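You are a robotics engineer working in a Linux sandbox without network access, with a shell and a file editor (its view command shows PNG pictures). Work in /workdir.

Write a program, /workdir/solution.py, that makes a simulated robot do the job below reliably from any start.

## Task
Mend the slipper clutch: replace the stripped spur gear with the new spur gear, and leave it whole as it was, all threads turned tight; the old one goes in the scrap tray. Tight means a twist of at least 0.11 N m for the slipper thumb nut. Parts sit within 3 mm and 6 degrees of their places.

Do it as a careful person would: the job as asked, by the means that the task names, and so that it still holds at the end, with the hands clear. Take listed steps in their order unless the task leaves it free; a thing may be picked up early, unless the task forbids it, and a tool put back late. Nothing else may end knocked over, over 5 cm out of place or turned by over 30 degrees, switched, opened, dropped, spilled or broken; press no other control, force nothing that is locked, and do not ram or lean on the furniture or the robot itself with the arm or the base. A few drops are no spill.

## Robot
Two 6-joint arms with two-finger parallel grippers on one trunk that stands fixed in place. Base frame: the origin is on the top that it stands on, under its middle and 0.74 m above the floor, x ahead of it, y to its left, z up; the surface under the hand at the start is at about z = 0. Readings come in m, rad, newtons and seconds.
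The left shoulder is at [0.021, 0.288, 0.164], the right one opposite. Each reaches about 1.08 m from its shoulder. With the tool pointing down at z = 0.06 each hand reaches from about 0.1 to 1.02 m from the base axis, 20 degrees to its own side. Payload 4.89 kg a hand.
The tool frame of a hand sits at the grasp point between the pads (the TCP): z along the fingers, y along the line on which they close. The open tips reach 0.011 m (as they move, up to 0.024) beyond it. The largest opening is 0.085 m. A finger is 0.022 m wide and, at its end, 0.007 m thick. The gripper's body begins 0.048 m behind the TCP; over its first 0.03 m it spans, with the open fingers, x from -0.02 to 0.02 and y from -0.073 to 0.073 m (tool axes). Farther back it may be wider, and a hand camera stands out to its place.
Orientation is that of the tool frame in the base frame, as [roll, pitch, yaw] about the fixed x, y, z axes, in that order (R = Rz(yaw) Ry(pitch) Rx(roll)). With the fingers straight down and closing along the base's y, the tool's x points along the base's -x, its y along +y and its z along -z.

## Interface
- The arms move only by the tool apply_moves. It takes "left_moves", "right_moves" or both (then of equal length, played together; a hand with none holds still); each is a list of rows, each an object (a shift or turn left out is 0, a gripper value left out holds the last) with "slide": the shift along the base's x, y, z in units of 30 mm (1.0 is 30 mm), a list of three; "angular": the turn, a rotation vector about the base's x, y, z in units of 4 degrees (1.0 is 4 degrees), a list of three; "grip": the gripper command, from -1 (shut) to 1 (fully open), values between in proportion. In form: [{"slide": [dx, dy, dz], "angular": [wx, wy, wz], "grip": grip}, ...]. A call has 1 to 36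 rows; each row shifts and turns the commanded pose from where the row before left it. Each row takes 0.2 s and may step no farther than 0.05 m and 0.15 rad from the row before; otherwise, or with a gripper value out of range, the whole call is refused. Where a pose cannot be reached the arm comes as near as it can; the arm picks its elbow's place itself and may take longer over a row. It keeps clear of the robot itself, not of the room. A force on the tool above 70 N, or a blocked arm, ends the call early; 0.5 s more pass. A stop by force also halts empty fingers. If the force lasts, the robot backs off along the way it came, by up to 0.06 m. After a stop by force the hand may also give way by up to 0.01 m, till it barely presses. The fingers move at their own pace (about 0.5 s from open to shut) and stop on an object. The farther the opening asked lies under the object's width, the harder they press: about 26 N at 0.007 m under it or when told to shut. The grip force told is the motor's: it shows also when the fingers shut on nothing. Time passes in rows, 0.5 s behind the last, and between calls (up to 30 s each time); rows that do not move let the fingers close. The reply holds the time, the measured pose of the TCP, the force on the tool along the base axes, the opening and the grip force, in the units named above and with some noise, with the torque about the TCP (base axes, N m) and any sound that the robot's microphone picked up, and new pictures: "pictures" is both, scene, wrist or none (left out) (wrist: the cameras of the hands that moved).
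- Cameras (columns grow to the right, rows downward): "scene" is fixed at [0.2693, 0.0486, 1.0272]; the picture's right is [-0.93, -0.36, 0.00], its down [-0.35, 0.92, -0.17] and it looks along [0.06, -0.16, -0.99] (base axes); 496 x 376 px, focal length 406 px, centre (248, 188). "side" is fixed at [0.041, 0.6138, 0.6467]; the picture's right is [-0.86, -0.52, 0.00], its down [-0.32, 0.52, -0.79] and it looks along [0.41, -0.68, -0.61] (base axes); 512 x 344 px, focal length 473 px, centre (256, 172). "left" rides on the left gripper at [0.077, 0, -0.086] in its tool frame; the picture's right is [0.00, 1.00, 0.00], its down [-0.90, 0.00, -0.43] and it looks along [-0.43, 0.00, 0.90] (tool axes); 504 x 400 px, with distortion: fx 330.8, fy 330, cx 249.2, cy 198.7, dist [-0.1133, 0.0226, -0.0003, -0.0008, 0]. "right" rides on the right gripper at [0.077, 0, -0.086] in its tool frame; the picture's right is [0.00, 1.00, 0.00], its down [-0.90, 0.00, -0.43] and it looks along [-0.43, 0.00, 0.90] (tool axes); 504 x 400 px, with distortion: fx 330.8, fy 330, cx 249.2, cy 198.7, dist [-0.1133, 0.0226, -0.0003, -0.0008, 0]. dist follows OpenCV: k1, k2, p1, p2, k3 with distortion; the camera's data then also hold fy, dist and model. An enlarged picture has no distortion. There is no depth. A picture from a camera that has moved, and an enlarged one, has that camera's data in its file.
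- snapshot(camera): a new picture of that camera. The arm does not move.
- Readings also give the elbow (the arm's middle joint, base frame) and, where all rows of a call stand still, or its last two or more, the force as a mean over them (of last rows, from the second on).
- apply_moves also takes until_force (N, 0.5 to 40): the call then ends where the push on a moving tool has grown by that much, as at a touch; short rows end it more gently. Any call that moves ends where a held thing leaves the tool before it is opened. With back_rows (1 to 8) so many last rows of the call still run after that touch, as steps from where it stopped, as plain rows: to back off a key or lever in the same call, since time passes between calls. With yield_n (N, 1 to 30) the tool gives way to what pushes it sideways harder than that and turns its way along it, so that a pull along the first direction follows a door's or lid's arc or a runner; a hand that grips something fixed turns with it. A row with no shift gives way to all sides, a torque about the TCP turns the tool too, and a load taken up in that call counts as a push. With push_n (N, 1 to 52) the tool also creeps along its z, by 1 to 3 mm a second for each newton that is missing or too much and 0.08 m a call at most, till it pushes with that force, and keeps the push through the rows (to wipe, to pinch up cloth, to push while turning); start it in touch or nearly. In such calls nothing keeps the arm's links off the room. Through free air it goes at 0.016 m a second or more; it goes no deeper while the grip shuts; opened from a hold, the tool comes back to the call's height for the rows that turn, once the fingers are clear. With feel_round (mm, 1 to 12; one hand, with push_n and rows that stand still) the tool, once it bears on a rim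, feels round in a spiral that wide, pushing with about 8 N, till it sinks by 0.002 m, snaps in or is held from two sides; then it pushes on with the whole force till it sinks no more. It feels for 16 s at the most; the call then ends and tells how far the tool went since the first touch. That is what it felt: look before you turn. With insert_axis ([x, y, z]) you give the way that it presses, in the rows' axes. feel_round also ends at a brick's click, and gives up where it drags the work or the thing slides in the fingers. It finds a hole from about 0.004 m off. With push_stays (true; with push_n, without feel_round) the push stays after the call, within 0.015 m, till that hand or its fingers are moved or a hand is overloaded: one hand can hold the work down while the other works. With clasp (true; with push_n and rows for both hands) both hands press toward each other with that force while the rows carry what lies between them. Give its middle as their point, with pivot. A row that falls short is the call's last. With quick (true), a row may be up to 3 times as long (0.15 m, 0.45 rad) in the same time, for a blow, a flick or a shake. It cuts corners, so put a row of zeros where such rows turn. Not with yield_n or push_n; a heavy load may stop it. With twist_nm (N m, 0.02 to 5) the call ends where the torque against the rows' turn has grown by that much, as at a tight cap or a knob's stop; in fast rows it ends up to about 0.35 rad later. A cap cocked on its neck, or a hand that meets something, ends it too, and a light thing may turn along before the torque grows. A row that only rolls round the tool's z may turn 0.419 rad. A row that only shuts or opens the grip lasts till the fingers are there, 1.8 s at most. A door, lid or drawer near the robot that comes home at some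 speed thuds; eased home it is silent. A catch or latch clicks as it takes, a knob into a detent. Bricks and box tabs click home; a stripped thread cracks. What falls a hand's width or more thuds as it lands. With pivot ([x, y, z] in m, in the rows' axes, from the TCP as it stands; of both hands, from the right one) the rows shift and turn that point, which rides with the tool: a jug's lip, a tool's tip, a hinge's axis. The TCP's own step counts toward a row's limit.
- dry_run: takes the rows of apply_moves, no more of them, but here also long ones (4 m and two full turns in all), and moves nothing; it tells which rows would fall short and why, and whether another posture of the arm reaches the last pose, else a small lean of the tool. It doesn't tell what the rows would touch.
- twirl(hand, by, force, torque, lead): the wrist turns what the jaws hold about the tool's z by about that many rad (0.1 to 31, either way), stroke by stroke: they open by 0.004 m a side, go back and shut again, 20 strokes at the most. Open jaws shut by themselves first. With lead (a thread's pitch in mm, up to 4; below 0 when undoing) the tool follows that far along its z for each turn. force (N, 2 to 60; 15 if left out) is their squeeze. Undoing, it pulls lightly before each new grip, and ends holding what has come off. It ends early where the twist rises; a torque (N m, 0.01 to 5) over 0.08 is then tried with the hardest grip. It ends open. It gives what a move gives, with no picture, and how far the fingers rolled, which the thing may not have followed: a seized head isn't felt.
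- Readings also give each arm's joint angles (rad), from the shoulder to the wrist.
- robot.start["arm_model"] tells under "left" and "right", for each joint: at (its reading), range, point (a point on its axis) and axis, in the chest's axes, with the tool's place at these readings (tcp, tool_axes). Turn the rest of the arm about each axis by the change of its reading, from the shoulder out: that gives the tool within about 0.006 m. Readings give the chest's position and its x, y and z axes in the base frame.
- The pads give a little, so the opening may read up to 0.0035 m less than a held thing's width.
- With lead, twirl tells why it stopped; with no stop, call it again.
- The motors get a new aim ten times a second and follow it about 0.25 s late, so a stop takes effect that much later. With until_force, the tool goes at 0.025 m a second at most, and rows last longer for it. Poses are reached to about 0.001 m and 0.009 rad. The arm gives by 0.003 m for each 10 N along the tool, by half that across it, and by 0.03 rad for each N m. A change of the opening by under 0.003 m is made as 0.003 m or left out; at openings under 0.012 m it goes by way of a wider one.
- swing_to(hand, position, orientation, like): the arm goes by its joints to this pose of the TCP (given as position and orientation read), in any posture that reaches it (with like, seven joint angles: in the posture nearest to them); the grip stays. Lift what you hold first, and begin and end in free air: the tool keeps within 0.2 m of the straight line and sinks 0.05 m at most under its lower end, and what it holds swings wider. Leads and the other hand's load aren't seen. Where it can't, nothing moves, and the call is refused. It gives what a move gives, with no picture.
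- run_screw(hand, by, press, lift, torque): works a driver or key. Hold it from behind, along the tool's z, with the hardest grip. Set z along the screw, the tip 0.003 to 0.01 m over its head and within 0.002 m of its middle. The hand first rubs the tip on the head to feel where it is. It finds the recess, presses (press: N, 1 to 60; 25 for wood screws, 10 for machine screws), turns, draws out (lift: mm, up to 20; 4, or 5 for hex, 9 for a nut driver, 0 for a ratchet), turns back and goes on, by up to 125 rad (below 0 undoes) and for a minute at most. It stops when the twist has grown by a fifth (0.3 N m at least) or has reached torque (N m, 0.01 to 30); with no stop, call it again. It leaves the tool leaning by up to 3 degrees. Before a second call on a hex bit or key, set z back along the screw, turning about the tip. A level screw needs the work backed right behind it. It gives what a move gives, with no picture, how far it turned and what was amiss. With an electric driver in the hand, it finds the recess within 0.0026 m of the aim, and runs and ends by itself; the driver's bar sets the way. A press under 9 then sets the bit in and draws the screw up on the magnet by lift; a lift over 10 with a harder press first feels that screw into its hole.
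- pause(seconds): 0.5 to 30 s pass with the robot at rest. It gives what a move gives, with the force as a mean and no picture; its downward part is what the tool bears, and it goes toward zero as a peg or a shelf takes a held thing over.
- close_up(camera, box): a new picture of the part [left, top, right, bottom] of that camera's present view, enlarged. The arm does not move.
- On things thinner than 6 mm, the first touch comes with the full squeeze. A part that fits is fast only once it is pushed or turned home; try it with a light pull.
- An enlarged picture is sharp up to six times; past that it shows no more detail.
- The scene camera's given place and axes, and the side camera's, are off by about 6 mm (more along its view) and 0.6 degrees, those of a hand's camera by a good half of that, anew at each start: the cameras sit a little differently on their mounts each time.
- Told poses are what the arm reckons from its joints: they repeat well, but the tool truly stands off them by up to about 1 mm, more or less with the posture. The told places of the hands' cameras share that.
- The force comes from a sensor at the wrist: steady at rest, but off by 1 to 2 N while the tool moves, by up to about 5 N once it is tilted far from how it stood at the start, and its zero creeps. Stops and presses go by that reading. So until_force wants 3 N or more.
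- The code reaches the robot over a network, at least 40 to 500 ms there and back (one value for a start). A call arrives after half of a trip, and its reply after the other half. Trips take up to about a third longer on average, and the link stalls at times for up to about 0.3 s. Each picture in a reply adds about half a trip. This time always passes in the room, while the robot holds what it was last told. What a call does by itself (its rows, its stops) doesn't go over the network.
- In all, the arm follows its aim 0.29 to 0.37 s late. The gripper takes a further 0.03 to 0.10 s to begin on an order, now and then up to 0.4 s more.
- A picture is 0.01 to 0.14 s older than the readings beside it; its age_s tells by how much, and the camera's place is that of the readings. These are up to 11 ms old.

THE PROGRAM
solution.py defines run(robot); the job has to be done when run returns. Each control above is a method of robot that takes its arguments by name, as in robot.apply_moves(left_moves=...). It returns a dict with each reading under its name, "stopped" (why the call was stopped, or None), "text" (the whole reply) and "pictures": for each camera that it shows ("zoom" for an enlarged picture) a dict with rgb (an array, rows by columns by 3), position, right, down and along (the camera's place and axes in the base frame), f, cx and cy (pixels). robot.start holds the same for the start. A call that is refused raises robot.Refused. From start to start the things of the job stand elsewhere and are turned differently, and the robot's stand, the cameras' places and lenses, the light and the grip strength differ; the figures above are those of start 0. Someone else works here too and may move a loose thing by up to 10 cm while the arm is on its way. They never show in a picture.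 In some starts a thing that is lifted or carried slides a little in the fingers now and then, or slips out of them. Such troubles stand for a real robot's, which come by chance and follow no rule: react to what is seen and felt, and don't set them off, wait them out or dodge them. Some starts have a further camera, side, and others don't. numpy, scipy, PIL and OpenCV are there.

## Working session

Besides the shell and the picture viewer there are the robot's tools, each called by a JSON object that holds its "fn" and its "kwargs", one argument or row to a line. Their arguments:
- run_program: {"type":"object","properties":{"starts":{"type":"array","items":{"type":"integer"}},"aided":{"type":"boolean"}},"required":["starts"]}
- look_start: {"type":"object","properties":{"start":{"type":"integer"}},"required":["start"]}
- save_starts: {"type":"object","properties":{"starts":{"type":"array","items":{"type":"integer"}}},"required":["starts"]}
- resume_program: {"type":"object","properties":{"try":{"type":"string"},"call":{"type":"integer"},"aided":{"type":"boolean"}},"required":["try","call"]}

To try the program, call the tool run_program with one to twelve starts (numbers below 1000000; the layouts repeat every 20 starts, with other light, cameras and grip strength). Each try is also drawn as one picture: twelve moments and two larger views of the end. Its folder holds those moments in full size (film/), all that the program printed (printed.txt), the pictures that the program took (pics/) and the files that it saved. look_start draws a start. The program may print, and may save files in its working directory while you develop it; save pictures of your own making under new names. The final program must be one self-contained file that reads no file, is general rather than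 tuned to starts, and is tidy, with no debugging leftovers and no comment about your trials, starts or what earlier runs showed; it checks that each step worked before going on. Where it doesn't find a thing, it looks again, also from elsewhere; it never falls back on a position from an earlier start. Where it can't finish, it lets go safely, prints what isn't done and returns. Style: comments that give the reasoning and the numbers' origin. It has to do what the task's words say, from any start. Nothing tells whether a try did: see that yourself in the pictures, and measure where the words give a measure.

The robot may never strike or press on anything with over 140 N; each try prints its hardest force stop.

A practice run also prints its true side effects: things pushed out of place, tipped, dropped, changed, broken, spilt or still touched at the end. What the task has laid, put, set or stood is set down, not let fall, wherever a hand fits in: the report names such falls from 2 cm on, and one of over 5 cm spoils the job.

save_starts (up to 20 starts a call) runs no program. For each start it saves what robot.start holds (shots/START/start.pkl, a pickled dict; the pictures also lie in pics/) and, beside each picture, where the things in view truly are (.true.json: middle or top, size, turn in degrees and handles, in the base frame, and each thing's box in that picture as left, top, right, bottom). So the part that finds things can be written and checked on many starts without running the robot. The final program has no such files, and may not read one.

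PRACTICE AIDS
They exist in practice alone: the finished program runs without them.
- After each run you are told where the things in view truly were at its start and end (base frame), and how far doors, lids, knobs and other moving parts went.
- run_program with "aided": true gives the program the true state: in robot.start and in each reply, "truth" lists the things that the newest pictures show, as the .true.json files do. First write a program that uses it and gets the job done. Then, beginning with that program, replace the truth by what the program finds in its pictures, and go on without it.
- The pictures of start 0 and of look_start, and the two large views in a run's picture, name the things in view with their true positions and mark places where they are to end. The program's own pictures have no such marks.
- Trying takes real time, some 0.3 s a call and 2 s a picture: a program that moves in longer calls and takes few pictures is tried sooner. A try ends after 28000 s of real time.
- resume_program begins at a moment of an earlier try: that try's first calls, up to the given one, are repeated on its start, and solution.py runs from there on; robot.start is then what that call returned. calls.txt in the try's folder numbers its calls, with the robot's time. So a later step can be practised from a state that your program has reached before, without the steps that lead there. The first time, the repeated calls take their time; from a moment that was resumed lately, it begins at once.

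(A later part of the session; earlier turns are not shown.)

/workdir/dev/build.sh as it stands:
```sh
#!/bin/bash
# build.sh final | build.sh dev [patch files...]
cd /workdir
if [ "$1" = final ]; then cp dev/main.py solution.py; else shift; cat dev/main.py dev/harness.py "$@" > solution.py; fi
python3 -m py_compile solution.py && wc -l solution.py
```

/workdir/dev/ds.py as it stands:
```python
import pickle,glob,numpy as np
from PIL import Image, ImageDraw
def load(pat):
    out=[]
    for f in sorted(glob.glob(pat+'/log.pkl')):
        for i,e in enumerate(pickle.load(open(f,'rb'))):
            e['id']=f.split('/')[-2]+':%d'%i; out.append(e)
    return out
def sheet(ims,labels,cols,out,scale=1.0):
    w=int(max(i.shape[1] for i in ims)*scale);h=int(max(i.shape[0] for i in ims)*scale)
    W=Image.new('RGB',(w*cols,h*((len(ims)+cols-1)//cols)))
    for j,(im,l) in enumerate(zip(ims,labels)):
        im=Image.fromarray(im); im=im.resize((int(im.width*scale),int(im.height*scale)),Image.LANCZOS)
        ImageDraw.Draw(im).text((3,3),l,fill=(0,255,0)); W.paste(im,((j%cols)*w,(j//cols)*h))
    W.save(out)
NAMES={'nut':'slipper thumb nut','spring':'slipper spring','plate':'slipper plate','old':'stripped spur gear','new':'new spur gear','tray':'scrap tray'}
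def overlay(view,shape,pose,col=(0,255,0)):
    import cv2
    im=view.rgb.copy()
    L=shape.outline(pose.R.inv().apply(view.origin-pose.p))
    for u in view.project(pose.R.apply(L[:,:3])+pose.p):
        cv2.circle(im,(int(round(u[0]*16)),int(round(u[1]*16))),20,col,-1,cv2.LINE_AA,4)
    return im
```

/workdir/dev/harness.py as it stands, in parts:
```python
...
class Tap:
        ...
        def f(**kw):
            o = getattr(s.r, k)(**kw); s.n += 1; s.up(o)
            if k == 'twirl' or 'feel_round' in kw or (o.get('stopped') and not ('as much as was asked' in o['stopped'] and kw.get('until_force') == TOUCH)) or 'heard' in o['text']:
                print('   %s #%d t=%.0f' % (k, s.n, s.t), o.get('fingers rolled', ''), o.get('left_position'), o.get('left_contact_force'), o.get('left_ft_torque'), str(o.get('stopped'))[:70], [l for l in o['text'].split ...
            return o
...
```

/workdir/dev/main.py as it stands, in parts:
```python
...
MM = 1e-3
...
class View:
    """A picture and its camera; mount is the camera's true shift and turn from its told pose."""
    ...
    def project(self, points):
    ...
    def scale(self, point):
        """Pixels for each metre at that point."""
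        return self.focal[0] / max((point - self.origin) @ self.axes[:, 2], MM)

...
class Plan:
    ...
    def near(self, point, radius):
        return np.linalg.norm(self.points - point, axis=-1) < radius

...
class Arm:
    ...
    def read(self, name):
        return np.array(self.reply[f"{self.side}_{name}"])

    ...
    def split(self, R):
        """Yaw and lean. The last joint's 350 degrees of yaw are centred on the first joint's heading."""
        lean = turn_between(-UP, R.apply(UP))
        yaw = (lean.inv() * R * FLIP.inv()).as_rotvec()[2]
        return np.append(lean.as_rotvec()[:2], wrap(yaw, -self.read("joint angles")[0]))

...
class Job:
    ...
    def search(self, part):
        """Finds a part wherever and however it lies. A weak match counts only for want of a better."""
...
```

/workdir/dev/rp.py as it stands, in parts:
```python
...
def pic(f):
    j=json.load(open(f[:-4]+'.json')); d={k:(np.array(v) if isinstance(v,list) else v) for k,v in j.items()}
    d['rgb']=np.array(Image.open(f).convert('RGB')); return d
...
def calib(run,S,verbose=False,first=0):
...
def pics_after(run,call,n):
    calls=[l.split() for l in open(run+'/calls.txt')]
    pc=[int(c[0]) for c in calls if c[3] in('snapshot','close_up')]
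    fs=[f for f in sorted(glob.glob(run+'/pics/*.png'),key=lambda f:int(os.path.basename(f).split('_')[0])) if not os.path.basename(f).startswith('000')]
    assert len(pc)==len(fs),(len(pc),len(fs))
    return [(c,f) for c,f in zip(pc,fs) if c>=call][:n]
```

{"fn": "run_program", "kwargs": {
  "starts": [260,261,262,263,264,265,266,267,268,269],
  "aided": true
}}

```text
start 260: the program ran to its end; ended at 598 s after 275 calls; force stops 0; side effects: none; picture: runs/036_start260/film.png
truly, at the start (base frame, m): new spur gear middle [0.262, 0.117, 0.02], turned -90.0 degrees; slipper plate middle [0.262, -0.018, 0.093], turned -90.0 degrees; slipper spring middle [0.262, -0.018, 0.105], turned -90.0 degrees; slipper thumb nut middle [0.262, -0.018, 0.119], turned -90.0 degrees; stripped spur gear middle [0.262, -0.018, 0.085], turned -90.0 degrees; scrap tray top [0.262, -0.178, 0.013], turned -90.0 degrees; leaflet middle [0.517, 0.057, 0.133], turned -88.0 degrees
truly, at the end (base frame, m): new spur gear middle [0.262, 0.117, 0.02], turned -90.0 degrees; slipper plate middle [0.262, -0.018, 0.094], turned -90.0 degrees; slipper spring middle [0.192, 0.161, 0.016], turned -74.0 degrees; slipper thumb nut middle [0.334, 0.093, 0.016], turned 92.0 degrees; stripped spur gear middle [0.262, -0.018, 0.085], turned -90.0 degrees; scrap tray top [0.262, -0.178, 0.013], turned -90.0 degrees; clamped gearbox middle [0.254, -0.022, 0.065], turned -90.0 degrees; repair board middle [0.262, -0.018, 0.012], turned -90.0 degrees; leaflet middle [0.517, 0.057, 0.133], turned -88.0 degrees; scrap tray middle [0.262, -0.178, 0.018], turned -90.0 degrees
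LAID at [-67. 180.   9.] call 109
taking off the spring: laid on its side
taking off the spring: the spring is not where it should be
Not done: taking off the spring; taking off the plate; putting the stripped gear in the tray; fitting the new gear; fitting the plate; fitting the spring; screwing on the thumb nut; tightening the thumb nut; checking the tray
END t=598 calls=275 cpu=123

start 261: the program ran to its end; ended at 608 s after 260 calls; force stops 1, the hardest at 374 N; side effects: none; picture: runs/036_start261/film.png
truly, at the start (base frame, m): new spur gear middle [0.212, 0.117, 0.02], turned -90.0 degrees; slipper plate middle [0.212, -0.018, 0.093], turned -90.0 degrees; slipper spring middle [0.212, -0.018, 0.105], turned -90.0 degrees; slipper thumb nut middle [0.212, -0.018, 0.119], turned -90.0 degrees; stripped spur gear middle [0.212, -0.018, 0.085], turned -90.0 degrees; scrap tray top [0.212, -0.178, 0.013], turned -90.0 degrees; leaflet middle [0.473, -0.027, 0.133], turned -96.0 degrees; scrap tray middle [0.212, -0.178, 0.018], turned -90.0 degrees
truly, at the end (base frame, m): new spur gear middle [0.212, 0.117, 0.02], turned -90.0 degrees; slipper plate middle [0.212, -0.018, 0.094], turned -90.0 degrees; slipper spring middle [0.224, 0.171, 0.016], turned -83.0 degrees; slipper thumb nut middle [0.281, 0.092, 0.016], turned 89.0 degrees; stripped spur gear middle [0.211, -0.018, 0.085], turned -90.0 degrees; scrap tray top [0.212, -0.178, 0.013], turned -90.0 degrees; clamped gearbox middle [0.204, -0.022, 0.065], turned -90.0 degrees; repair board middle [0.212, -0.018, 0.012], turned -90.0 degrees; scrap tray middle [0.212, -0.178, 0.018], turned -90.0 degrees; leaflet middle [0.473, -0.027, 0.133], turned -96.0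 degrees
LAID at [ 19. 188.   9.] call 99
taking off the spring: laid on its side
taking off the spring: the spring is not in any picture
Not done: taking off the spring; taking off the plate; putting the stripped gear in the tray; fitting the new gear; fitting the plate; fitting the spring; screwing on the thumb nut; tightening the thumb nut; checking the tray
END t=608 calls=260 cpu=119

start 262: the program ran to its end; ended at 693 s after 251 calls; force stops 0; side effects: none; picture: runs/036_start262/film.png
truly, at the start (base frame, m): new spur gear middle [0.312, 0.217, 0.02], turned -90.0 degrees; slipper plate middle [0.312, 0.082, 0.093], turned -90.0 degrees; slipper thumb nut middle [0.312, 0.082, 0.119], turned -90.0 degrees; stripped spur gear middle [0.312, 0.082, 0.085], turned -90.0 degrees; scrap tray top [0.312, -0.078, 0.013], turned -90.0 degrees; leaflet middle [0.559, 0.176, 0.133], turned -85.0 degrees; scrap tray middle [0.312, -0.078, 0.018], turned -90.0 degrees
truly, at the end (base frame, m): new spur gear middle [0.312, 0.217, 0.02], turned -90.0 degrees; slipper plate middle [0.312, 0.082, 0.094], turned -90.0 degrees; slipper spring middle [0.269, 0.273, 0.016], turned -36.0 degrees; slipper thumb nut middle [0.379, 0.193, 0.016], turned 88.0 degrees; stripped spur gear middle [0.312, 0.082, 0.085], turned -90.0 degrees; scrap tray top [0.312, -0.078, 0.013], turned -90.0 degrees; clamped gearbox middle [0.304, 0.078, 0.065], turned -90.0 degrees; repair board middle [0.312, 0.082, 0.012], turned -90.0 degrees; scrap tray middle [0.312, -0.078, 0.018], turned -90.0 degrees; leaflet middle [0.559, 0.176, 0.133], turned -85.0 degrees
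LAID at [-44. 186.   9.] call 103
taking off the spring: laid on its side
taking off the spring: the fingers cannot get at the spring
Not done: taking off the spring; taking off the plate; putting the stripped gear in the tray; fitting the new gear; fitting the plate; fitting the spring; screwing on the thumb nut; tightening the thumb nut; checking the tray
END t=693 calls=251 cpu=118

start 263: the program ran to its end; ended at 686 s after 290 calls; force stops 0; side effects: none; picture: runs/036_start263/film.png
truly, at the start (base frame, m): new spur gear middle [0.212, 0.067, 0.02], turned -90.0 degrees; slipper plate middle [0.212, -0.068, 0.093], turned -90.0 degrees; slipper spring middle [0.212, -0.068, 0.105], turned -90.0 degrees; slipper thumb nut middle [0.212, -0.068, 0.119], turned -90.0 degrees; stripped spur gear middle [0.212, -0.068, 0.085], turned -90.0 degrees; scrap tray top [0.212, -0.228, 0.013], turned -90.0 degrees; leaflet middle [0.469, -0.166, 0.133], turned -97.0 degrees; scrap tray middle [0.212, -0.228, 0.018], turned -90.0 degrees
truly, at the end (base frame, m): new spur gear middle [0.212, 0.067, 0.02], turned -90.0 degrees; slipper plate middle [0.212, -0.068, 0.094], turned -90.0 degrees; slipper spring middle [0.169, 0.027, 0.016], turned -55.0 degrees; slipper thumb nut middle [0.279, 0.042, 0.016], turned -91.0 degrees; stripped spur gear middle [0.211, -0.068, 0.085], turned -90.0 degrees; scrap tray top [0.212, -0.228, 0.013], turned -90.0 degrees; clamped gearbox middle [0.204, -0.072, 0.065], turned -90.0 degrees; repair board middle [0.212, -0.068, 0.012], turned -90.0 degrees; scrap tray middle [0.212, -0.228, 0.018], turned -90.0 degrees; leaflet middle [0.469, -0.166, 0.133], turned -97.0 degrees
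LAID at [-47.  93.   9.] call 103
taking off the spring: laid on its side
taking off the spring: the fingers cannot get at the spring
Not done: taking off the spring; taking off the plate; putting the stripped gear in the tray; fitting the new gear; fitting the plate; fitting the spring; screwing on the thumb nut; tightening the thumb nut; checking the tray
END t=686 calls=290 cpu=147

start 264: the program ran to its end; ended at 379 s after 124 calls; force stops 1, the hardest at 192 N; side effects: none; picture: runs/036_start264/film.png
truly, at the start (base frame, m): new spur gear middle [0.162, 0.117, 0.02], turned -90.0 degrees; slipper plate middle [0.162, -0.018, 0.093], turned -90.0 degrees; slipper thumb nut middle [0.162, -0.018, 0.119], turned -90.0 degrees; stripped spur gear middle [0.162, -0.018, 0.085], turned -90.0 degrees; scrap tray top [0.162, -0.178, 0.013], turned -90.0 degrees; leaflet middle [0.435, 0.084, 0.133], turned -103.0 degrees
truly, at the end (base frame, m): new spur gear middle [0.162, 0.117, 0.02], turned -90.0 degrees; slipper plate middle [0.161, -0.018, 0.094], turned -90.0 degrees; slipper spring middle [0.192, 0.16, 0.016], turned -84.0 degrees; slipper thumb nut middle [0.233, 0.092, 0.016], turned -90.0 degrees; stripped spur gear middle [0.161, -0.018, 0.085], turned -90.0 degrees; scrap tray top [0.162, -0.178, 0.013], turned -90.0 degrees; clamped gearbox middle [0.154, -0.022, 0.065], turned -90.0 degrees; repair board middle [0.162, -0.018, 0.012], turned -90.0 degrees; leaflet middle [0.435, 0.084, 0.133], turned -103.0 degrees; scrap tray middle [0.162, -0.178, 0.018], turned -90.0 degrees
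LAID at [ 36. 178.   9.] call 108
taking off the spring: laid on its side
taking off the spring: the spring is not in any picture
moving clear: the hand was stopped on its way
moving clear: the hand was stopped on its way
Not done: taking off the spring; taking off the plate; putting the stripped gear in the tray; fitting the new gear; fitting the plate; fitting the spring; screwing on the thumb nut; tightening the thumb nut; checking the tray
END t=379 calls=124 cpu=10

start 265: the program ran to its end; ended at 612 s after 289 calls; force stops 0; side effects: none; picture: runs/036_start265/film.png
truly, at the start (base frame, m): new spur gear middle [0.162, 0.217, 0.02], turned -90.0 degrees; slipper plate middle [0.162, 0.082, 0.093], turned -90.0 degrees; slipper thumb nut middle [0.162, 0.082, 0.119], turned -90.0 degrees; stripped spur gear middle [0.162, 0.082, 0.085], turned -90.0 degrees; scrap tray top [0.162, -0.078, 0.013], turned -90.0 degrees; leaflet middle [0.451, 0.085, 0.133], turned -86.0 degrees; clamped gearbox middle [0.154, 0.078, 0.065], turned -90.0 degrees; scrap tray middle [0.162, -0.078, 0.018], turned -90.0 degrees; repair board middle [0.162, 0.082, 0.012], turned -90.0 degrees
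truly, at the end (base frame, m): new spur gear middle [0.162, 0.217, 0.02], turned -90.0 degrees; slipper plate middle [0.161, 0.082, 0.094], turned -90.0 degrees; slipper spring middle [0.192, 0.261, 0.016], turned 131.0 degrees; slipper thumb nut middle [0.232, 0.175, 0.016], turned 88.0 degrees; stripped spur gear middle [0.161, 0.082, 0.085], turned -90.0 degrees; scrap tray top [0.162, -0.078, 0.013], turned -90.0 degrees; clamped gearbox middle [0.154, 0.078, 0.065], turned -90.0 degrees; repair board middle [0.162, 0.082, 0.012], turned -90.0 degrees; leaflet middle [0.451, 0.085, 0.133], turned -86.0 degrees
LAID at [ 30. 187.   9.] call 110
taking off the spring: laid on its side
taking off the spring: the spring is not where it should be
Not done: taking off the spring; taking off the plate; putting the stripped gear in the tray; fitting the new gear; fitting the plate; fitting the spring; screwing on the thumb nut; tightening the thumb nut; checking the tray
END t=612 calls=289 cpu=117

start 266: the program ran to its end; ended at 629 s after 300 calls; force stops 0; side effects: none; picture: runs/036_start266/film.png
truly, at the start (base frame, m): new spur gear middle [0.162, 0.167, 0.02], turned -90.0 degrees; slipper plate middle [0.162, 0.032, 0.093], turned -90.0 degrees; slipper thumb nut middle [0.162, 0.032, 0.119], turned -90.0 degrees; stripped spur gear middle [0.162, 0.032, 0.085], turned -90.0 degrees; scrap tray top [0.162, -0.128, 0.013], turned -90.0 degrees; leaflet middle [0.425, 0.037, 0.133], turned -84.0 degrees; clamped gearbox middle [0.154, 0.028, 0.065], turned -90.0 degrees
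truly, at the end (base frame, m): new spur gear middle [0.162, 0.167, 0.02], turned -90.0 degrees; slipper plate middle [0.162, 0.032, 0.094], turned -90.0 degrees; slipper spring middle [0.102, -0.151, 0.016], turned -110.0 degrees; slipper thumb nut middle [0.234, 0.142, 0.016], turned 88.0 degrees; stripped spur gear middle [0.162, 0.032, 0.085], turned -90.0 degrees; scrap tray top [0.162, -0.128, 0.013], turned -90.0 degrees; clamped gearbox middle [0.154, 0.028, 0.065], turned -90.0 degrees; repair board middle [0.162, 0.032, 0.012], turned -90.0 degrees; scrap tray middle [0.162, -0.128, 0.018], turned -90.0 degrees; leaflet middle [0.425, 0.037, 0.133], turned -84.0 degrees
LAID at [ -67. -181.    9.] call 104
taking off the spring: laid on its side
taking off the spring: the spring is not in any picture
Not done: taking off the spring; taking off the plate; putting the stripped gear in the tray; fitting the new gear; fitting the plate; fitting the spring; screwing on the thumb nut; tightening the thumb nut; checking the tray
END t=629 calls=300 cpu=135

start 267: the program ran to its end; ended at 1028 s after 461 calls; force stops 0; side effects: none; picture: runs/036_start267/film.png
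truly, at the start (base frame, m): new spur gear middle [0.262, 0.117, 0.02], turned -90.0 degrees; slipper plate middle [0.262, -0.018, 0.093], turned -90.0 degrees; slipper thumb nut middle [0.262, -0.018, 0.119], turned -90.0 degrees; stripped spur gear middle [0.262, -0.018, 0.085], turned -90.0 degrees; scrap tray top [0.262, -0.178, 0.013], turned -90.0 degrees; leaflet middle [0.547, 0.012, 0.133], turned -94.0 degrees
truly, at the end (base frame, m): new spur gear middle [0.262, 0.117, 0.02], turned -90.0 degrees; slipper plate middle [0.262, -0.018, 0.094], turned -90.0 degrees; slipper spring middle [0.344, 0.085, 0.016], turned 131.0 degrees; slipper thumb nut middle [0.192, 0.091, 0.016], turned 90.0 degrees; stripped spur gear middle [0.262, -0.018, 0.085], turned -90.0 degrees; scrap tray top [0.262, -0.178, 0.013], turned -90.0 degrees; clamped gearbox middle [0.254, -0.022, 0.065], turned -90.0 degrees; repair board middle [0.262, -0.018, 0.012], turned -90.0 degrees; scrap tray middle [0.262, -0.178, 0.018], turned -90.0 degrees; leaflet middle [0.547, 0.012, 0.133], turned -94.0 degrees
LAID at [43. 95.  9.] call 101
taking off the spring: laid on its side
Traceback (most recent call last):
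SystemError: stop here
END t=1028 calls=461 cpu=233

start 268: the program ran to its end; ended at 668 s after 316 calls; force stops 0; side effects: none; picture: runs/036_start268/film.png
truly, at the start (base frame, m): new spur gear middle [0.162, 0.167, 0.02], turned -90.0 degrees; slipper plate middle [0.162, 0.032, 0.093], turned -90.0 degrees; slipper thumb nut middle [0.162, 0.032, 0.119], turned -90.0 degrees; stripped spur gear middle [0.162, 0.032, 0.085], turned -90.0 degrees; scrap tray top [0.162, -0.128, 0.013], turned -90.0 degrees; leaflet middle [0.411, 0.147, 0.133], turned -84.0 degrees
truly, at the end (base frame, m): new spur gear middle [0.162, 0.167, 0.02], turned -90.0 degrees; slipper plate middle [0.162, 0.032, 0.094], turned -90.0 degrees; slipper spring middle [0.089, 0.211, 0.016], turned -66.0 degrees; slipper thumb nut middle [0.232, 0.14, 0.016], turned 90.0 degrees; stripped spur gear middle [0.162, 0.032, 0.085], turned -90.0 degrees; scrap tray top [0.162, -0.128, 0.013], turned -90.0 degrees; clamped gearbox middle [0.154, 0.028, 0.065], turned -90.0 degrees; repair board middle [0.162, 0.032, 0.012], turned -90.0 degrees; scrap tray middle [0.162, -0.128, 0.018], turned -90.0 degrees; leaflet middle [0.411, 0.147, 0.133], turned -84.0 degrees
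LAID at [-69. 180.   9.] call 123
taking off the spring: laid on its side
taking off the spring: the spring is not in any picture
Not done: taking off the spring; taking off the plate; putting the stripped gear in the tray; fitting the new gear; fitting the plate; fitting the spring; screwing on the thumb nut; tightening the thumb nut; checking the tray
END t=668 calls=316 cpu=145

start 269: the program ran to its end; ended at 668 s after 313 calls; force stops 0; side effects: none; picture: runs/036_start269/film.png
truly, at the start (base frame, m): new spur gear middle [0.262, 0.167, 0.02], turned -90.0 degrees; slipper plate middle [0.262, 0.032, 0.093], turned -90.0 degrees; slipper thumb nut middle [0.262, 0.032, 0.119], turned -90.0 degrees; stripped spur gear middle [0.262, 0.032, 0.085], turned -90.0 degrees; scrap tray top [0.262, -0.128, 0.013], turned -90.0 degrees; leaflet middle [0.493, 0.123, 0.133], turned -93.0 degrees; scrap tray middle [0.262, -0.128, 0.018], turned -90.0 degrees; clamped gearbox middle [0.254, 0.028, 0.065], turned -90.0 degrees
truly, at the end (base frame, m): new spur gear middle [0.262, 0.167, 0.02], turned -90.0 degrees; slipper plate middle [0.262, 0.032, 0.094], turned -90.0 degrees; slipper spring middle [0.191, -0.147, 0.016], turned -2.0 degrees; slipper thumb nut middle [0.332, 0.142, 0.016], turned 89.0 degrees; stripped spur gear middle [0.262, 0.032, 0.085], turned -90.0 degrees; scrap tray top [0.262, -0.128, 0.013], turned -90.0 degrees; clamped gearbox middle [0.254, 0.028, 0.065], turned -90.0 degrees; repair board middle [0.262, 0.032, 0.012], turned -90.0 degrees; scrap tray middle [0.262, -0.128, 0.018], turned -90.0 degrees; leaflet middle [0.493, 0.123, 0.133], turned -93.0 degrees
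LAID at [ -70. -174.    9.] call 115
taking off the spring: laid on its side
taking off the spring: the spring is not in any picture
Not done: taking off the spring; taking off the plate; putting the stripped gear in the tray; fitting the new gear; fitting the plate; fitting the spring; screwing on the thumb nut; tightening the thumb nut; checking the tray
END t=668 calls=313 cpu=147
```

```bash
cd /workdir && for s in 261 264; do echo == $s; grep -v "colour " runs/036_start$s/out.txt | grep -B8 -A12 "LAID" | cut -c1-260; done; sed -n 92,104p runs/036_start261/calls.txt | tr '\n' ';'; echo; sed -n 100,124p runs/036_start264/calls.txt | tr '\n' ';'; ls runs/036_start264/film
```

```text
== 261
   twirl #68 t=214 -15.708 [0.212, -0.0178, 0.1419] [-0.6, 0.6, -0.4] [-0.07, -0.07, 0.01] None 
  centre_on_nut #71 t=217  -> 0.0043
   twirl #72 t=247 -6.283 [0.2121, -0.018, 0.1487] [-0.4, 0.2, -1.0] [0.0, -0.03, -0.01] it has come off its thread and is still held 
  set_down #82 t=269 [ 70.3 110.1  35.4] tilt 180 yaw 90 sc 0.00 -> [ 69.3 109.8  16.7] tilt 0 yaw 171 sc 0.00
  see #83 t=269 thumb nut -> [ 69.1 110.   16. ] tilt 0 yaw 0 sc 0.74 | err [0.6 0.1 0. ] tilt 0
  plan_grasp #84 t=269 spring -> [  0.    0.  123.3] tilt 180 yaw 90 sc 0.00 0.0280
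  see #90 t=277 spring -> [ -0.2   0.1 105. ] tilt 0 yaw 0 sc 0.76 | err [0.2 0.3 0. ] tilt 0
  see #92 t=281 spring -> [ -0.5  -0.  105. ] tilt 0 yaw 0 sc 0.75 | err [-0.1  0.1  0. ] tilt 0
LAID at [ 19. 188.   9.] call 99
taking off the spring: laid on its side
   apply_moves #102 t=305  [0.3348, 0.1184, 0.1927] [109.9, -37.0, -15.2] [0.37, 0.58, 2.69] stopped in row 2 (left hand): the force on the tool passed its limit a 
  identify #106 t=315 spring -> [ 15.  185.   12.5] tilt 88 yaw 4 sc 0.60 | err [ 3.4 -3.9 -3.5] tilt 90
  identify #107 t=315 spring -> [-46.8  11.4  51. ] tilt 87 yaw 91 sc 0.55 | err [ -58.4 -177.5   35. ] tilt 90
  identify #108 t=315 spring -> [ 16.7 -35.2  83.9] tilt 92 yaw 178 sc 0.43 | err [   5.1 -224.    67.9] tilt 90
  identify #109 t=315 spring -> [-11.4 108.9  37.1] tilt 92 yaw -147 sc 0.54 | err [-23.  -80.   21.1] tilt 90
  identify #110 t=315 spring -> [-15.7 -32.4  75. ] tilt 100 yaw -178 sc 0.52 | err [ -27.3 -221.2   59. ] tilt 90
  identify #111 t=315 spring -> [-5.2 39.  81.5] tilt 82 yaw 91 sc 0.43 | err [ -16.8 -149.9   65.5] tilt 90
  measure #122 t=338 spring -> None
  measure #132 t=358 spring -> None
  measure #142 t=378 spring -> None
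   SHORT #143 [252.7 101.4 310. ] [-0.  11.5  0. ] off [-0.  -1.7  0.8] [ 0.4 -0.1  0.3] [ 0.6 -0.3  0.   1.9  1.4  1.5  0.6]
== 264
   twirl #70 t=241 -15.708 [0.162, -0.018, 0.1425] [-0.7, -0.9, 0.7] [0.13, -0.1, 0.0] None 
  centre_on_nut #73 t=244  -> 0.0036
   twirl #74 t=290 -9.425 [0.1619, -0.0175, 0.1482] [-0.7, -0.6, 0.2] [0.07, -0.11, -0.01] it has come off its thread and is still held 
  set_down #84 t=314 [ 69.9 110.4  35.3] tilt 180 yaw 90 sc 0.00 -> [ 71.  110.7  16.3] tilt 0 yaw -179 sc 0.00
  see #85 t=314 thumb nut -> [ 71.  110.4  16. ] tilt 0 yaw 0 sc 0.77 | err [0.3 0.  0. ] tilt 0
  plan_grasp #86 t=314 spring -> [  0.    0.  123.3] tilt 180 yaw 90 sc 0.00 0.0280
  see #92 t=324 spring -> [ -0.4   0.4 105. ] tilt 0 yaw 0 sc 0.78 | err [ 0.9 -0.1  0. ] tilt 0
  see #94 t=328 spring -> [ -0.5   0.3 105. ] tilt 0 yaw 0 sc 0.83 | err [ 0.8 -0.2  0. ] tilt 0
LAID at [ 36. 178.   9.] call 108
taking off the spring: laid on its side
   apply_moves #110 t=360  [0.1645, 0.1705, 0.1261] [32.8, -9.1, -36.6] [-2.41, -3.72, -1.38] stopped in row 1 (left hand): the force on the tool passed its limit a 
   SHORT #112 [202.5 -19.1 310. ] [-0.  11.5  0.1] off [-10.6 144.  157.7] [-81.8 -31.6  88.9] [ 1.4  0.   0.   2.5  2.1  2.7 -0.2]
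   SHORT #114 [181.2 124.9 175. ] [  18.5  -63.3 -109.6] off [ -8.5 -11.7   6.4] [-0.1  0.   0.1] [ 1.4 -0.   0.   2.4  2.1  2.7 -0.2]
   SHORT #116 [181.2 124.9 175. ] [  18.5  -63.4 -109.6] off [ -8.5 -11.7   6.4] [0. 0. 0.] [ 1.4 -0.   0.   2.4  2.1  2.7 -0.2]
   SHORT #118 [181.2 124.9 175. ] [  18.5  -63.4 -109.6] off [ -8.5 -11.7   6.4] [0. 0. 0.] [ 1.4 -0.   0.   2.4  2.1  2.7 -0.2]
   SHORT #120 [181.2 124.9 175. ] [  18.5  -63.4 -109.6] off [ -8.5 -11.7   6.4] [0. 0. 0.] [ 1.4 -0.   0.   2.4  2.1  2.7 -0.2]
taking off the spring: the spring is not in any picture
   SHORT #122 [181.2 124.9 175. ] [  18.5  -63.4 -109.6] off [ -8.5 -11.7   6.4] [0. 0. 0.] [ 1.4 -0.   0.   2.4  2.1  2.7 -0.2]
moving clear: the hand was stopped on its way
   SHORT #124 [181.2 124.9 175. ] [  18.5  -63.4 -109.6] off [ -8.5 -11.7   6.4] [0. 0. 0.] [ 1.4 -0.   0.   2.4  2.1  2.7 -0.2]
moving clear: the hand was stopped on its way
92 281.1 s close_up;93 282.6 s apply_moves;94 287.0 s apply_moves;95 287.1 s dry_run;96 291.7 s apply_moves;97 298.0 s apply_moves;98 299.2 s apply_moves;99 300.3 s apply_moves;100 301.7 s apply_moves;101 303.0 s apply_moves;102 305.1 s apply_moves;103 312.9 s apply_moves;104 314.6 s apply_moves;
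100 340.0 s apply_moves;101 340.3 s dry_run;102 340.7 s dry_run;103 341.0 s dry_run;104 341.4 s dry_run;105 346.2 s apply_moves;106 352.8 s apply_moves;107 354.2 s apply_moves;108 355.6 s apply_moves;109 357.4 s apply_moves;110 359.9 s apply_moves;111 362.9 s apply_moves;112 364.1 s apply_moves;113 365.3 s apply_moves;114 366.5 s apply_moves;115 367.8 s apply_moves;116 369.0 s apply_moves;117 370.2 s apply_moves;118 371.4 s apply_moves;119 372.6 s apply_moves;120 373.8 s apply_moves;121 375.0 s apply_moves;122 376.2 s apply_moves;123 377.5 s apply_moves;124 378.7 s apply_moves;00_0s.png
01_10s.png
02_25s.png
03_41s.png
04_53s.png
05_65s.png
06_78s.png
07_89s.png
08_166s.png
09_308s.png
10_341s.png
11_379s.png
```

View /workdir/runs/036_start264/film.png

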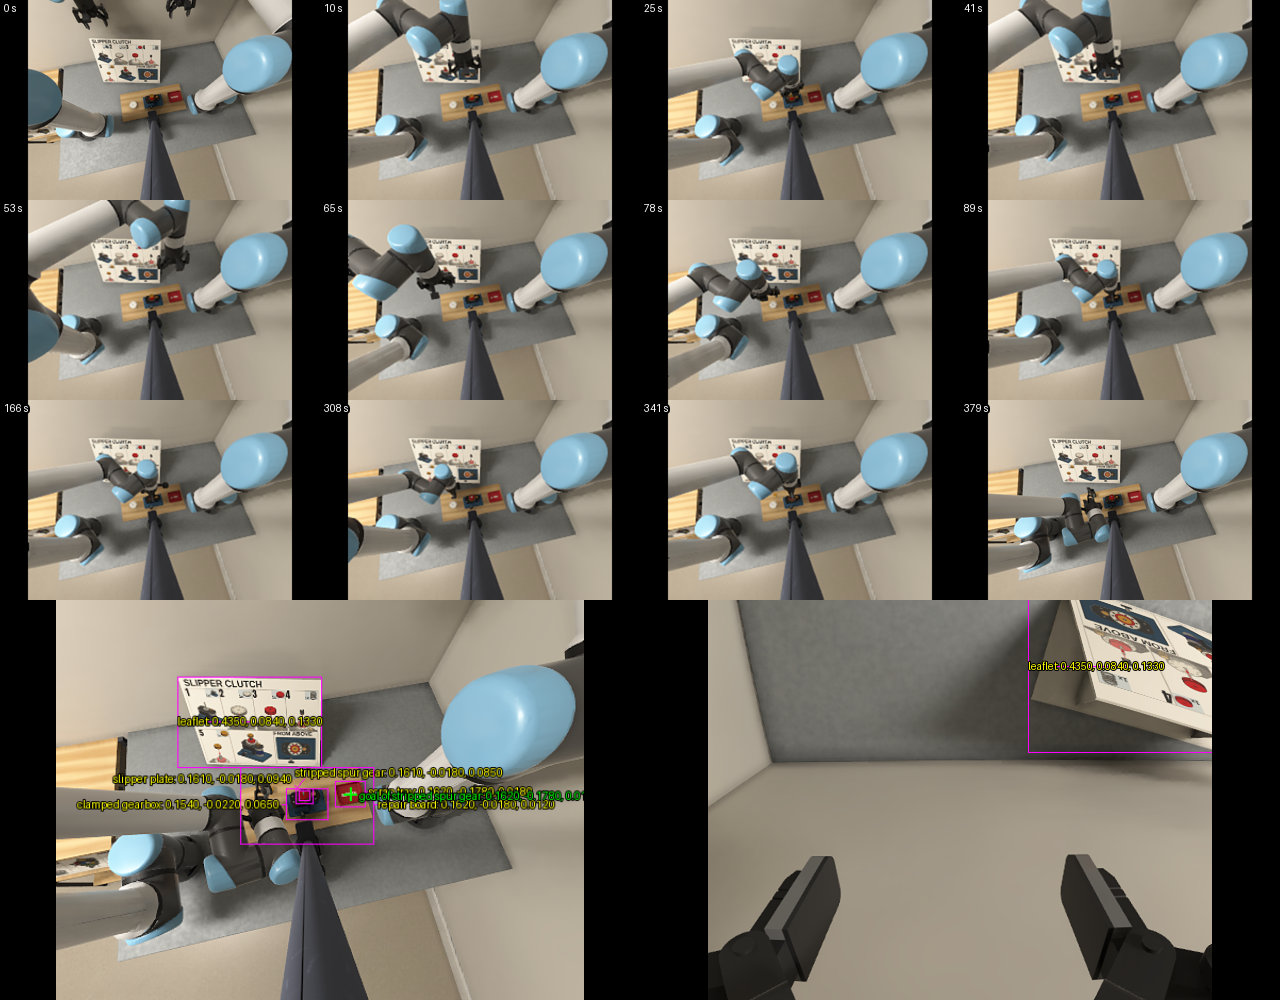

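```bash
cd /workdir && cat > solution.py <<'E'
import numpy as np
def run(robot):
    s=robot.start
    print({k:s[k] for k in s if k.startswith('left') or k in('stopped','t')})
    print(s['text'][:600])
    for c in ('scene','side','left'):
        try: robot.snapshot(camera=c)
        except Exception as e: print(e)
E
python3 - <<'E'
import pickle,glob
s=pickle.load(open(sorted(glob.glob('/workdir/shots/*/start.pkl'))[0],'rb'))
import pprint; pprint.pprint(s['arm_model']['left'],width=200,compact=True)
E
```

```text
{'at': [0.28815, 0.12427, 0.0, 1.44897, 1.57272, 1.57027, 0.28868],
 'axis': [[0.0, 0.0, -1.0], [0.2843, 0.9587, 0.0], [0.0, 0.0, 0.0], [0.2843, 0.9587, 0.0], [-0.2843, -0.9587, 0.0], [0.9587, -0.2843, -0.0006], [0.0007, 0.0003, 1.0]],
 'point': [[0.06, 0.42, 0.0], [0.0208, 0.2877, 0.0], [0.0208, 0.2877, 0.0], [0.1085, 0.3983, 0.4218], [0.4843, 0.2869, 0.4208], [0.4482, 0.1651, 0.4208], [0.5441, 0.1367, 0.3207]],
 'range': [[-2.96706, 2.96706], [-1.65806, 1.95477], [0.0, 0.0], [0.03491, 2.86234], [-1.15192, 4.76475], [-2.96706, 2.96706], [-3.05433, 3.05433]],
 'slides': [False, False, False, False, False, False, False],
 'tcp': [0.544, 0.1366, 0.1787],
 'tool_axes': [[-1.0, -0.0004, 0.0007], [-0.0004, 1.0, -0.0003], [-0.0007, -0.0003, -1.0]]}
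```

{"fn": "resume_program", "kwargs": {
  "try": "036_start261",
  "call": 101
}}

```text
start 261: the program ran to its end; ended at 307 s after 3 calls; force stops 0; side effects: pressed on the robot itself with the arm or base; picture: runs/037_start261/film.png
truly, at the start (base frame, m): new spur gear middle [0.212, 0.117, 0.02], turned -90.0 degrees; slipper plate middle [0.212, -0.018, 0.093], turned -90.0 degrees; slipper spring middle [0.212, -0.018, 0.105], turned -90.0 degrees; slipper thumb nut middle [0.212, -0.018, 0.119], turned -90.0 degrees; stripped spur gear middle [0.212, -0.018, 0.085], turned -90.0 degrees; scrap tray top [0.212, -0.178, 0.013], turned -90.0 degrees; leaflet middle [0.473, -0.027, 0.133], turned -96.0 degrees; scrap tray middle [0.212, -0.178, 0.018], turned -90.0 degrees
truly, at the end (base frame, m): new spur gear middle [0.212, 0.117, 0.02], turned -90.0 degrees; slipper plate middle [0.212, -0.018, 0.094], turned -90.0 degrees; slipper spring middle [0.224, 0.171, 0.016], turned -83.0 degrees; slipper thumb nut middle [0.281, 0.092, 0.016], turned 89.0 degrees; stripped spur gear middle [0.211, -0.018, 0.085], turned -90.0 degrees; scrap tray top [0.212, -0.178, 0.013], turned -90.0 degrees; clamped gearbox middle [0.204, -0.022, 0.065], turned -90.0 degrees; repair board middle [0.212, -0.018, 0.012], turned -90.0 degrees; leaflet middle [0.473, -0.027, 0.133], turned -96.0 degrees; scrap tray middle [0.212, -0.178, 0.018], turned -90.0 degrees
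{'stopped': None, 't': 303.0, 'left_position': [0.2163, 0.1677, 0.1743], 'left_orientation': [3.138, -1.071, 0.119], 'left_contact_force': [4.5, -8.6, -9.8], 'left_mean force': [3.8, -4.97, -2.56], 'left_ft_torque': [-0.1, -0.61, 0.47], 'left_opening': 0.0843, 'left_gripper_force': 0.0, 'left_joint angles': [1.271, -0.154, 0.0, 2.705, 2.876, 2.613, -1.941], 'left_elbow': [0.0339, 0.48, 0.5839], "left joints allow a turn about the tool's z of": [1.047, -2.443]}
t: 303.0
left_position: [0.2163, 0.1677, 0.1743]
left_orientation: [3.138, -1.071, 0.119]
left_contact_force: [4.5, -8.6, -9.8]
left_mean force: [3.8, -4.97, -2.56]
left_ft_torque: [-0.1, -0.61, 0.47]
left_opening: 0.0843
left_gripper_force: 0.0
left_joint angles: [1.271, -0.154, 0.0, 2.705, 2.876, 2.613, -1.941]
left_elbow: [0.0339, 0.48, 0.5839]
right_position: [0.4703, -0.2798, 0.52]
right_orientation: [3.141, 0.0, -3.141]
right_contact_force: [0.2, 0.3, 0.2]
right_mean force: [0.03, 0.06, -0.02]
right_ft_torque: [-0.03, 0.05, 0.01]
right_opening: 0.0853
right_gripper_force: 0.0
right_joint
```

{"fn": "resume_program", "kwargs": {
  "try": "036_start261",
  "call": 102
}}

```text
start 261: the program ran to its end; ended at 307 s after 3 calls; force stops 1, the hardest at 374 N; side effects: none; picture: runs/038_start261/film.png
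truly, at the start (base frame, m): new spur gear middle [0.212, 0.117, 0.02], turned -90.0 degrees; slipper plate middle [0.212, -0.018, 0.093], turned -90.0 degrees; slipper spring middle [0.212, -0.018, 0.105], turned -90.0 degrees; slipper thumb nut middle [0.212, -0.018, 0.119], turned -90.0 degrees; stripped spur gear middle [0.212, -0.018, 0.085], turned -90.0 degrees; scrap tray top [0.212, -0.178, 0.013], turned -90.0 degrees; leaflet middle [0.473, -0.027, 0.133], turned -96.0 degrees; scrap tray middle [0.212, -0.178, 0.018], turned -90.0 degrees
truly, at the end (base frame, m): new spur gear middle [0.212, 0.117, 0.02], turned -90.0 degrees; slipper plate middle [0.212, -0.018, 0.094], turned -90.0 degrees; slipper spring middle [0.224, 0.171, 0.016], turned -83.0 degrees; slipper thumb nut middle [0.281, 0.092, 0.016], turned 89.0 degrees; stripped spur gear middle [0.211, -0.018, 0.085], turned -90.0 degrees; scrap tray top [0.212, -0.178, 0.013], turned -90.0 degrees; leaflet middle [0.473, -0.027, 0.133], turned -96.0 degrees; clamped gearbox middle [0.204, -0.022, 0.065], turned -90.0 degrees; repair board middle [0.212, -0.018, 0.012], turned -90.0 degrees; scrap tray middle [0.212, -0.178, 0.018], turned -90.0 degrees
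{'stopped': 'stopped in row 2 (left hand): the force on the tool passed its limit at 374 N (the readings are from after the stop); the commanded pose is now the measured one', 't': 305.1, 'left_position': [0.3346, 0.1181, 0.1923], 'left_orientation': [2.382, -1.099, 1.253], 'left_contact_force': [109.9, -37.0, -15.2], 'left_ft_torque': [0.37, 0.58, 2.69], 'left_opening': 0.0747, 'left_gripper_force': 0.0, 'left_joint angles': [1.065, 0.169, 0.0, 2.402, 2.766, 2.8, -1.44], 'left_elbow': [0.0892, 0.3541, 0.5829], "left joints allow a turn about the tool's z of": [1.222, -2.443]}
t: 305.1
left_position: [0.3346, 0.1181, 0.1923]
left_orientation: [2.382, -1.099, 1.253]
left_contact_force: [109.9, -37.0, -15.2]
left_ft_torque: [0.37, 0.58, 2.69]
left_opening: 0.0747
left_gripper_force: 0.0
left_joint angles: [1.065, 0.169, 0.0, 2.402, 2.766, 2.8, -1.44]
left_elbow: [0.0892, 0.3541, 0.5829]
right_position: [0.4704, -0.28, 0.5196]
right_orientation: [3.141, 0.0, -3.141]
right_contact_force: [-0.2, 1.0, -0.2]
right_ft_torque: [-0.12, -0.01, 0.0]
right_opening: 0.0853
right_gripper_force: 0.1
right_joint angles: [0.016, -0.091, 0.0, 1.201, 1.11, 1.571, 0.014]
right_elbow: [0
```

{"fn": "resume_program", "kwargs": {
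  "try": "036_start264",
  "call": 109
}}

```text
start 264: the program ran to its end; ended at 359 s after 3 calls; force stops 0; side effects: none; picture: runs/039_start264/film.png
truly, at the start (base frame, m): new spur gear middle [0.162, 0.117, 0.02], turned -90.0 degrees; slipper plate middle [0.162, -0.018, 0.093], turned -90.0 degrees; slipper thumb nut middle [0.162, -0.018, 0.119], turned -90.0 degrees; stripped spur gear middle [0.162, -0.018, 0.085], turned -90.0 degrees; scrap tray top [0.162, -0.178, 0.013], turned -90.0 degrees; leaflet middle [0.435, 0.084, 0.133], turned -103.0 degrees
truly, at the end (base frame, m): new spur gear middle [0.162, 0.117, 0.02], turned -90.0 degrees; slipper plate middle [0.161, -0.018, 0.094], turned -90.0 degrees; slipper spring middle [0.192, 0.16, 0.016], turned -84.0 degrees; slipper thumb nut middle [0.233, 0.092, 0.016], turned -90.0 degrees; stripped spur gear middle [0.161, -0.018, 0.085], turned -90.0 degrees; scrap tray top [0.162, -0.178, 0.013], turned -90.0 degrees; clamped gearbox middle [0.154, -0.022, 0.065], turned -90.0 degrees; repair board middle [0.162, -0.018, 0.012], turned -90.0 degrees; leaflet middle [0.435, 0.084, 0.133], turned -103.0 degrees; scrap tray middle [0.162, -0.178, 0.018], turned -90.0 degrees
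{'stopped': None, 't': 357.4, 'left_position': [0.1832, 0.1588, 0.1755], 'left_orientation': [-3.131, -1.082, 0.101], 'left_contact_force': [-1.4, 1.6, 0.5], 'left_ft_torque': [-0.09, -0.14, -0.21], 'left_opening': 0.0224, 'left_gripper_force': 0.0, 'left_joint angles': [1.408, -0.199, 0.0, 2.644, 2.536, 2.649, -1.681], 'left_elbow': [0.0399, 0.5019, 0.5811], "left joints allow a turn about the tool's z of": [1.396, -4.712]}
t: 357.4
left_position: [0.1832, 0.1588, 0.1755]
left_orientation: [-3.131, -1.082, 0.101]
left_contact_force: [-1.4, 1.6, 0.5]
left_ft_torque: [-0.09, -0.14, -0.21]
left_opening: 0.0224
left_gripper_force: 0.0
left_joint angles: [1.408, -0.199, 0.0, 2.644, 2.536, 2.649, -1.681]
left_elbow: [0.0399, 0.5019, 0.5811]
right_position: [0.4703, -0.2798, 0.52]
right_orientation: [-3.142, 0.0, -3.142]
right_contact_force: [0.1, 0.3, -0.3]
right_ft_torque: [-0.04, 0.0, 0.0]
right_opening: 0.0851
right_gripper_force: 0.1
right_joint angles: [0.016, -0.091, 0.0, 1.199, 1.108, 1.571, 0.014]
right_elbow:
```

```bash
cd /workdir && dev/build.sh final >/dev/null; ls runs/037_start261/pics runs/039_start264/pics; python3 - <<'E'
from PIL import Image
import glob,numpy as np
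rows=[]
for r in ('037_start261','038_start261','039_start264'):
    fs=[f for f in sorted(glob.glob('/workdir/runs/%s/pics/*.png'%r)) if not f.split('/')[-1].startswith('000')][:3]
    ims=[np.array(Image.open(f).convert('RGB').resize((496,376))) for f in fs]
    while len(ims)<3: ims.append(ims[0]*0)
    rows.append(np.hstack(ims))
Image.fromarray(np.vstack(rows)).save('/tmp/seq.png')
E
```

```text
runs/037_start261/pics:
121_scene.json
121_scene.png
122_side.json
122_side.png
123_left.json
123_left.png

runs/039_start264/pics:
132_scene.json
132_scene.png
133_side.json
133_side.png
134_left.json
134_left.png
```

View /tmp/seq.png

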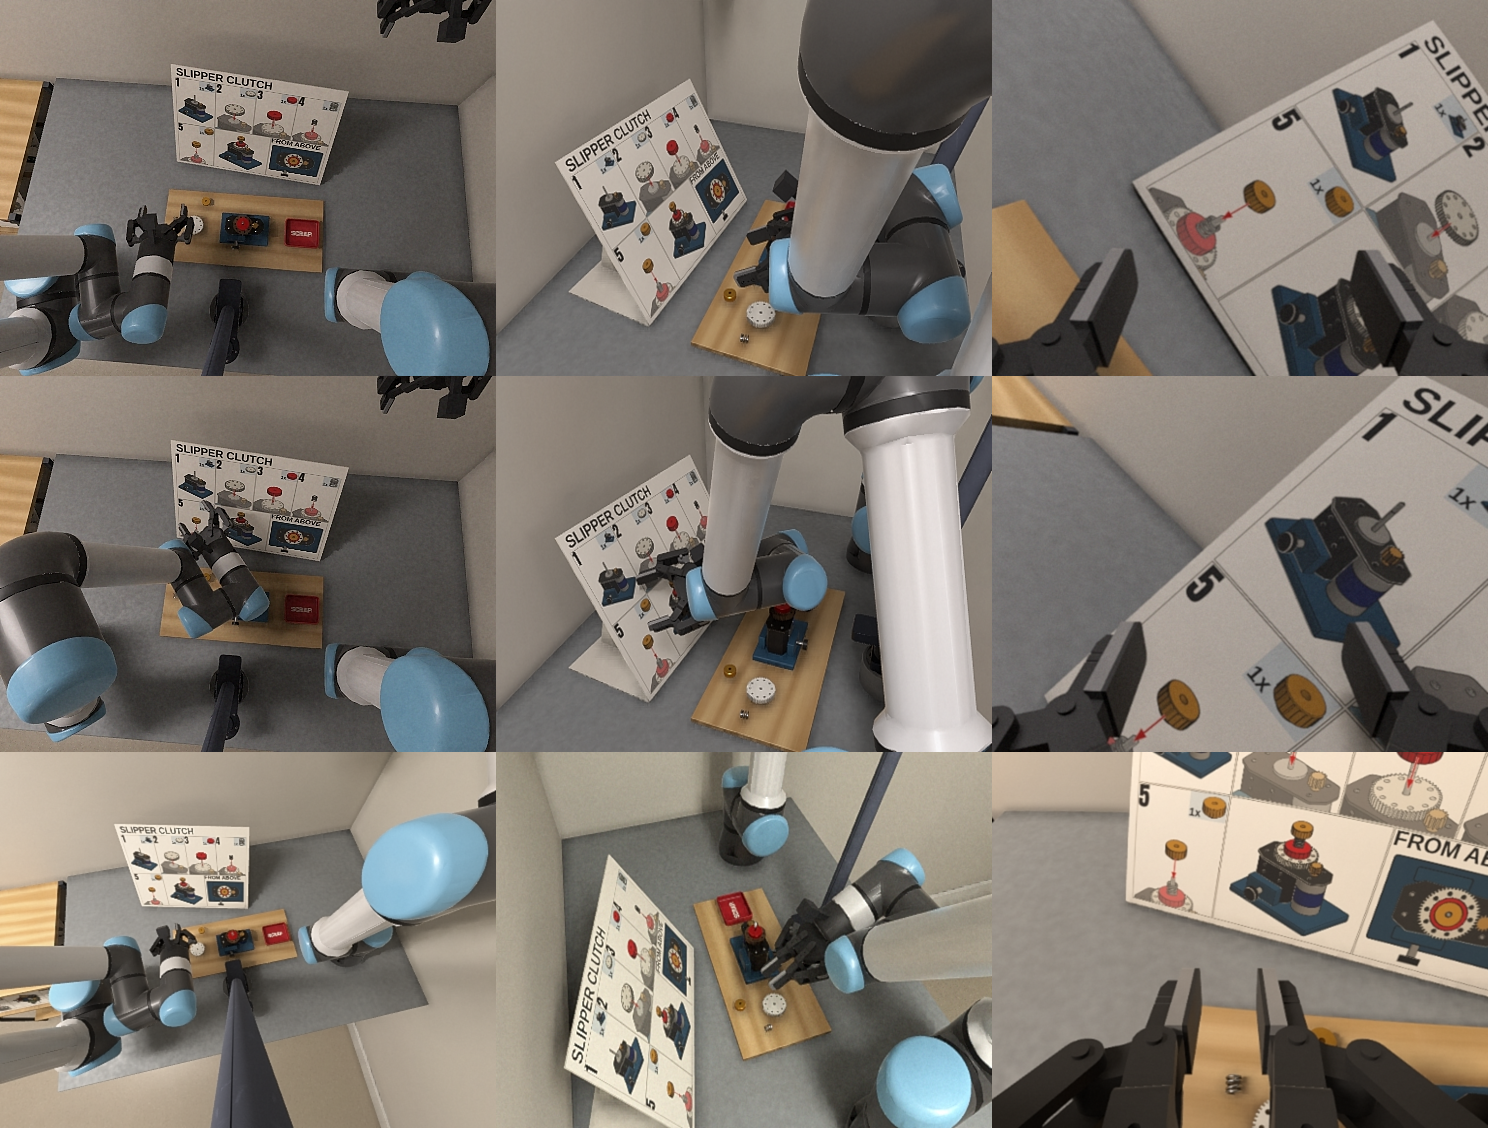

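```bash
cd /workdir && cat > /tmp/lie_data.py <<'E'
import sys,re,pickle; sys.path.insert(0,'/workdir/dev')
from rp import *
CASES={260:((0.262,-0.018),(0.192,0.161,0.016)),261:((0.212,-0.018),(0.224,0.171,0.016)),262:((0.312,0.082),(0.269,0.273,0.016)),263:((0.212,-0.068),(0.169,0.027,0.016)),
265:((0.162,0.082),(0.192,0.261,0.016)),266:((0.162,0.032),(0.102,-0.151,0.016)),268:((0.162,0.032),(0.089,0.211,0.016)),269:((0.262,0.032),(0.191,-0.147,0.016)),255:((0.212,0.082),(0.321,0.013,0.007))}
D={}; rows=[]
for s,(S,p) in CASES.items():
    run='runs/%s_start%d'%('035' if s==255 else '036',s); m,_=calib(run,S); p=np.array(p)
    txt=open(run+'/out.txt').read()
    c0=int(re.search(r'(?:LAID|DROP spring) at .* call (\d+)',txt).group(1))
    far=[];near=[]
    for c,f in pics_after(run,c0,120):
        if 'zoom' not in f: continue
        P=pic(f); v=View(P,m); px=v.project(p); h,w=P['rgb'].shape[:2]
        if np.linalg.norm(px-[w/2,h/2])<0.3*h:
            (far if P['position'][2]>0.33 else near).append((c,f))
    D[s]=dict(run=run,m=m,p=p,S=S,far=far,near=near)
    print(s,[c for c,f in far],[c for c,f in near])
    ims=[]
    for c,f in (far[:1]+near[:5]):
        P=pic(f); v=View(P,m); px=v.project(p); r=12*MM*v.scale(p)
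        ims.append(cv2.resize(cv2.getRectSubPix(P['rgb'],(int(2*r),int(2*r)),tuple(map(float,px))),(170,170)))
    while len(ims)<6: ims.append(np.zeros((170,170,3),np.uint8))
    rows.append(np.vstack(ims))
pickle.dump(D,open('dev/lie.pkl','wb'))
Image.fromarray(np.hstack(rows)).save('/tmp/seq.png')
E
python3 /tmp/lie_data.py
```

```text
260 [114, 153, 158, 182, 211] [134, 137, 140]
261 [106, 145, 184] [116, 119, 122, 155, 158, 161, 194, 197, 200, 233, 236, 239]
262 [108, 147, 176, 205] [118, 121, 124]
263 [108, 147, 186, 225, 254] [118, 121, 124, 235, 238, 241, 264, 267, 270]
265 [115, 154, 183, 212] [125, 128, 131, 285, 287]
266 [109, 148, 225, 264] []
268 [128, 167, 206, 244] [177, 180, 183, 260, 263, 266, 289, 292, 295]
269 [120, 159, 237, 276] [208, 211, 214, 247, 250, 253, 286, 289, 292]
255 [246, 247, 275, 278, 294, 372, 403, 442, 444, 471] [256, 259, 262, 304, 307, 310, 413, 416, 419, 452, 455, 458, 481, 484, 487]
```

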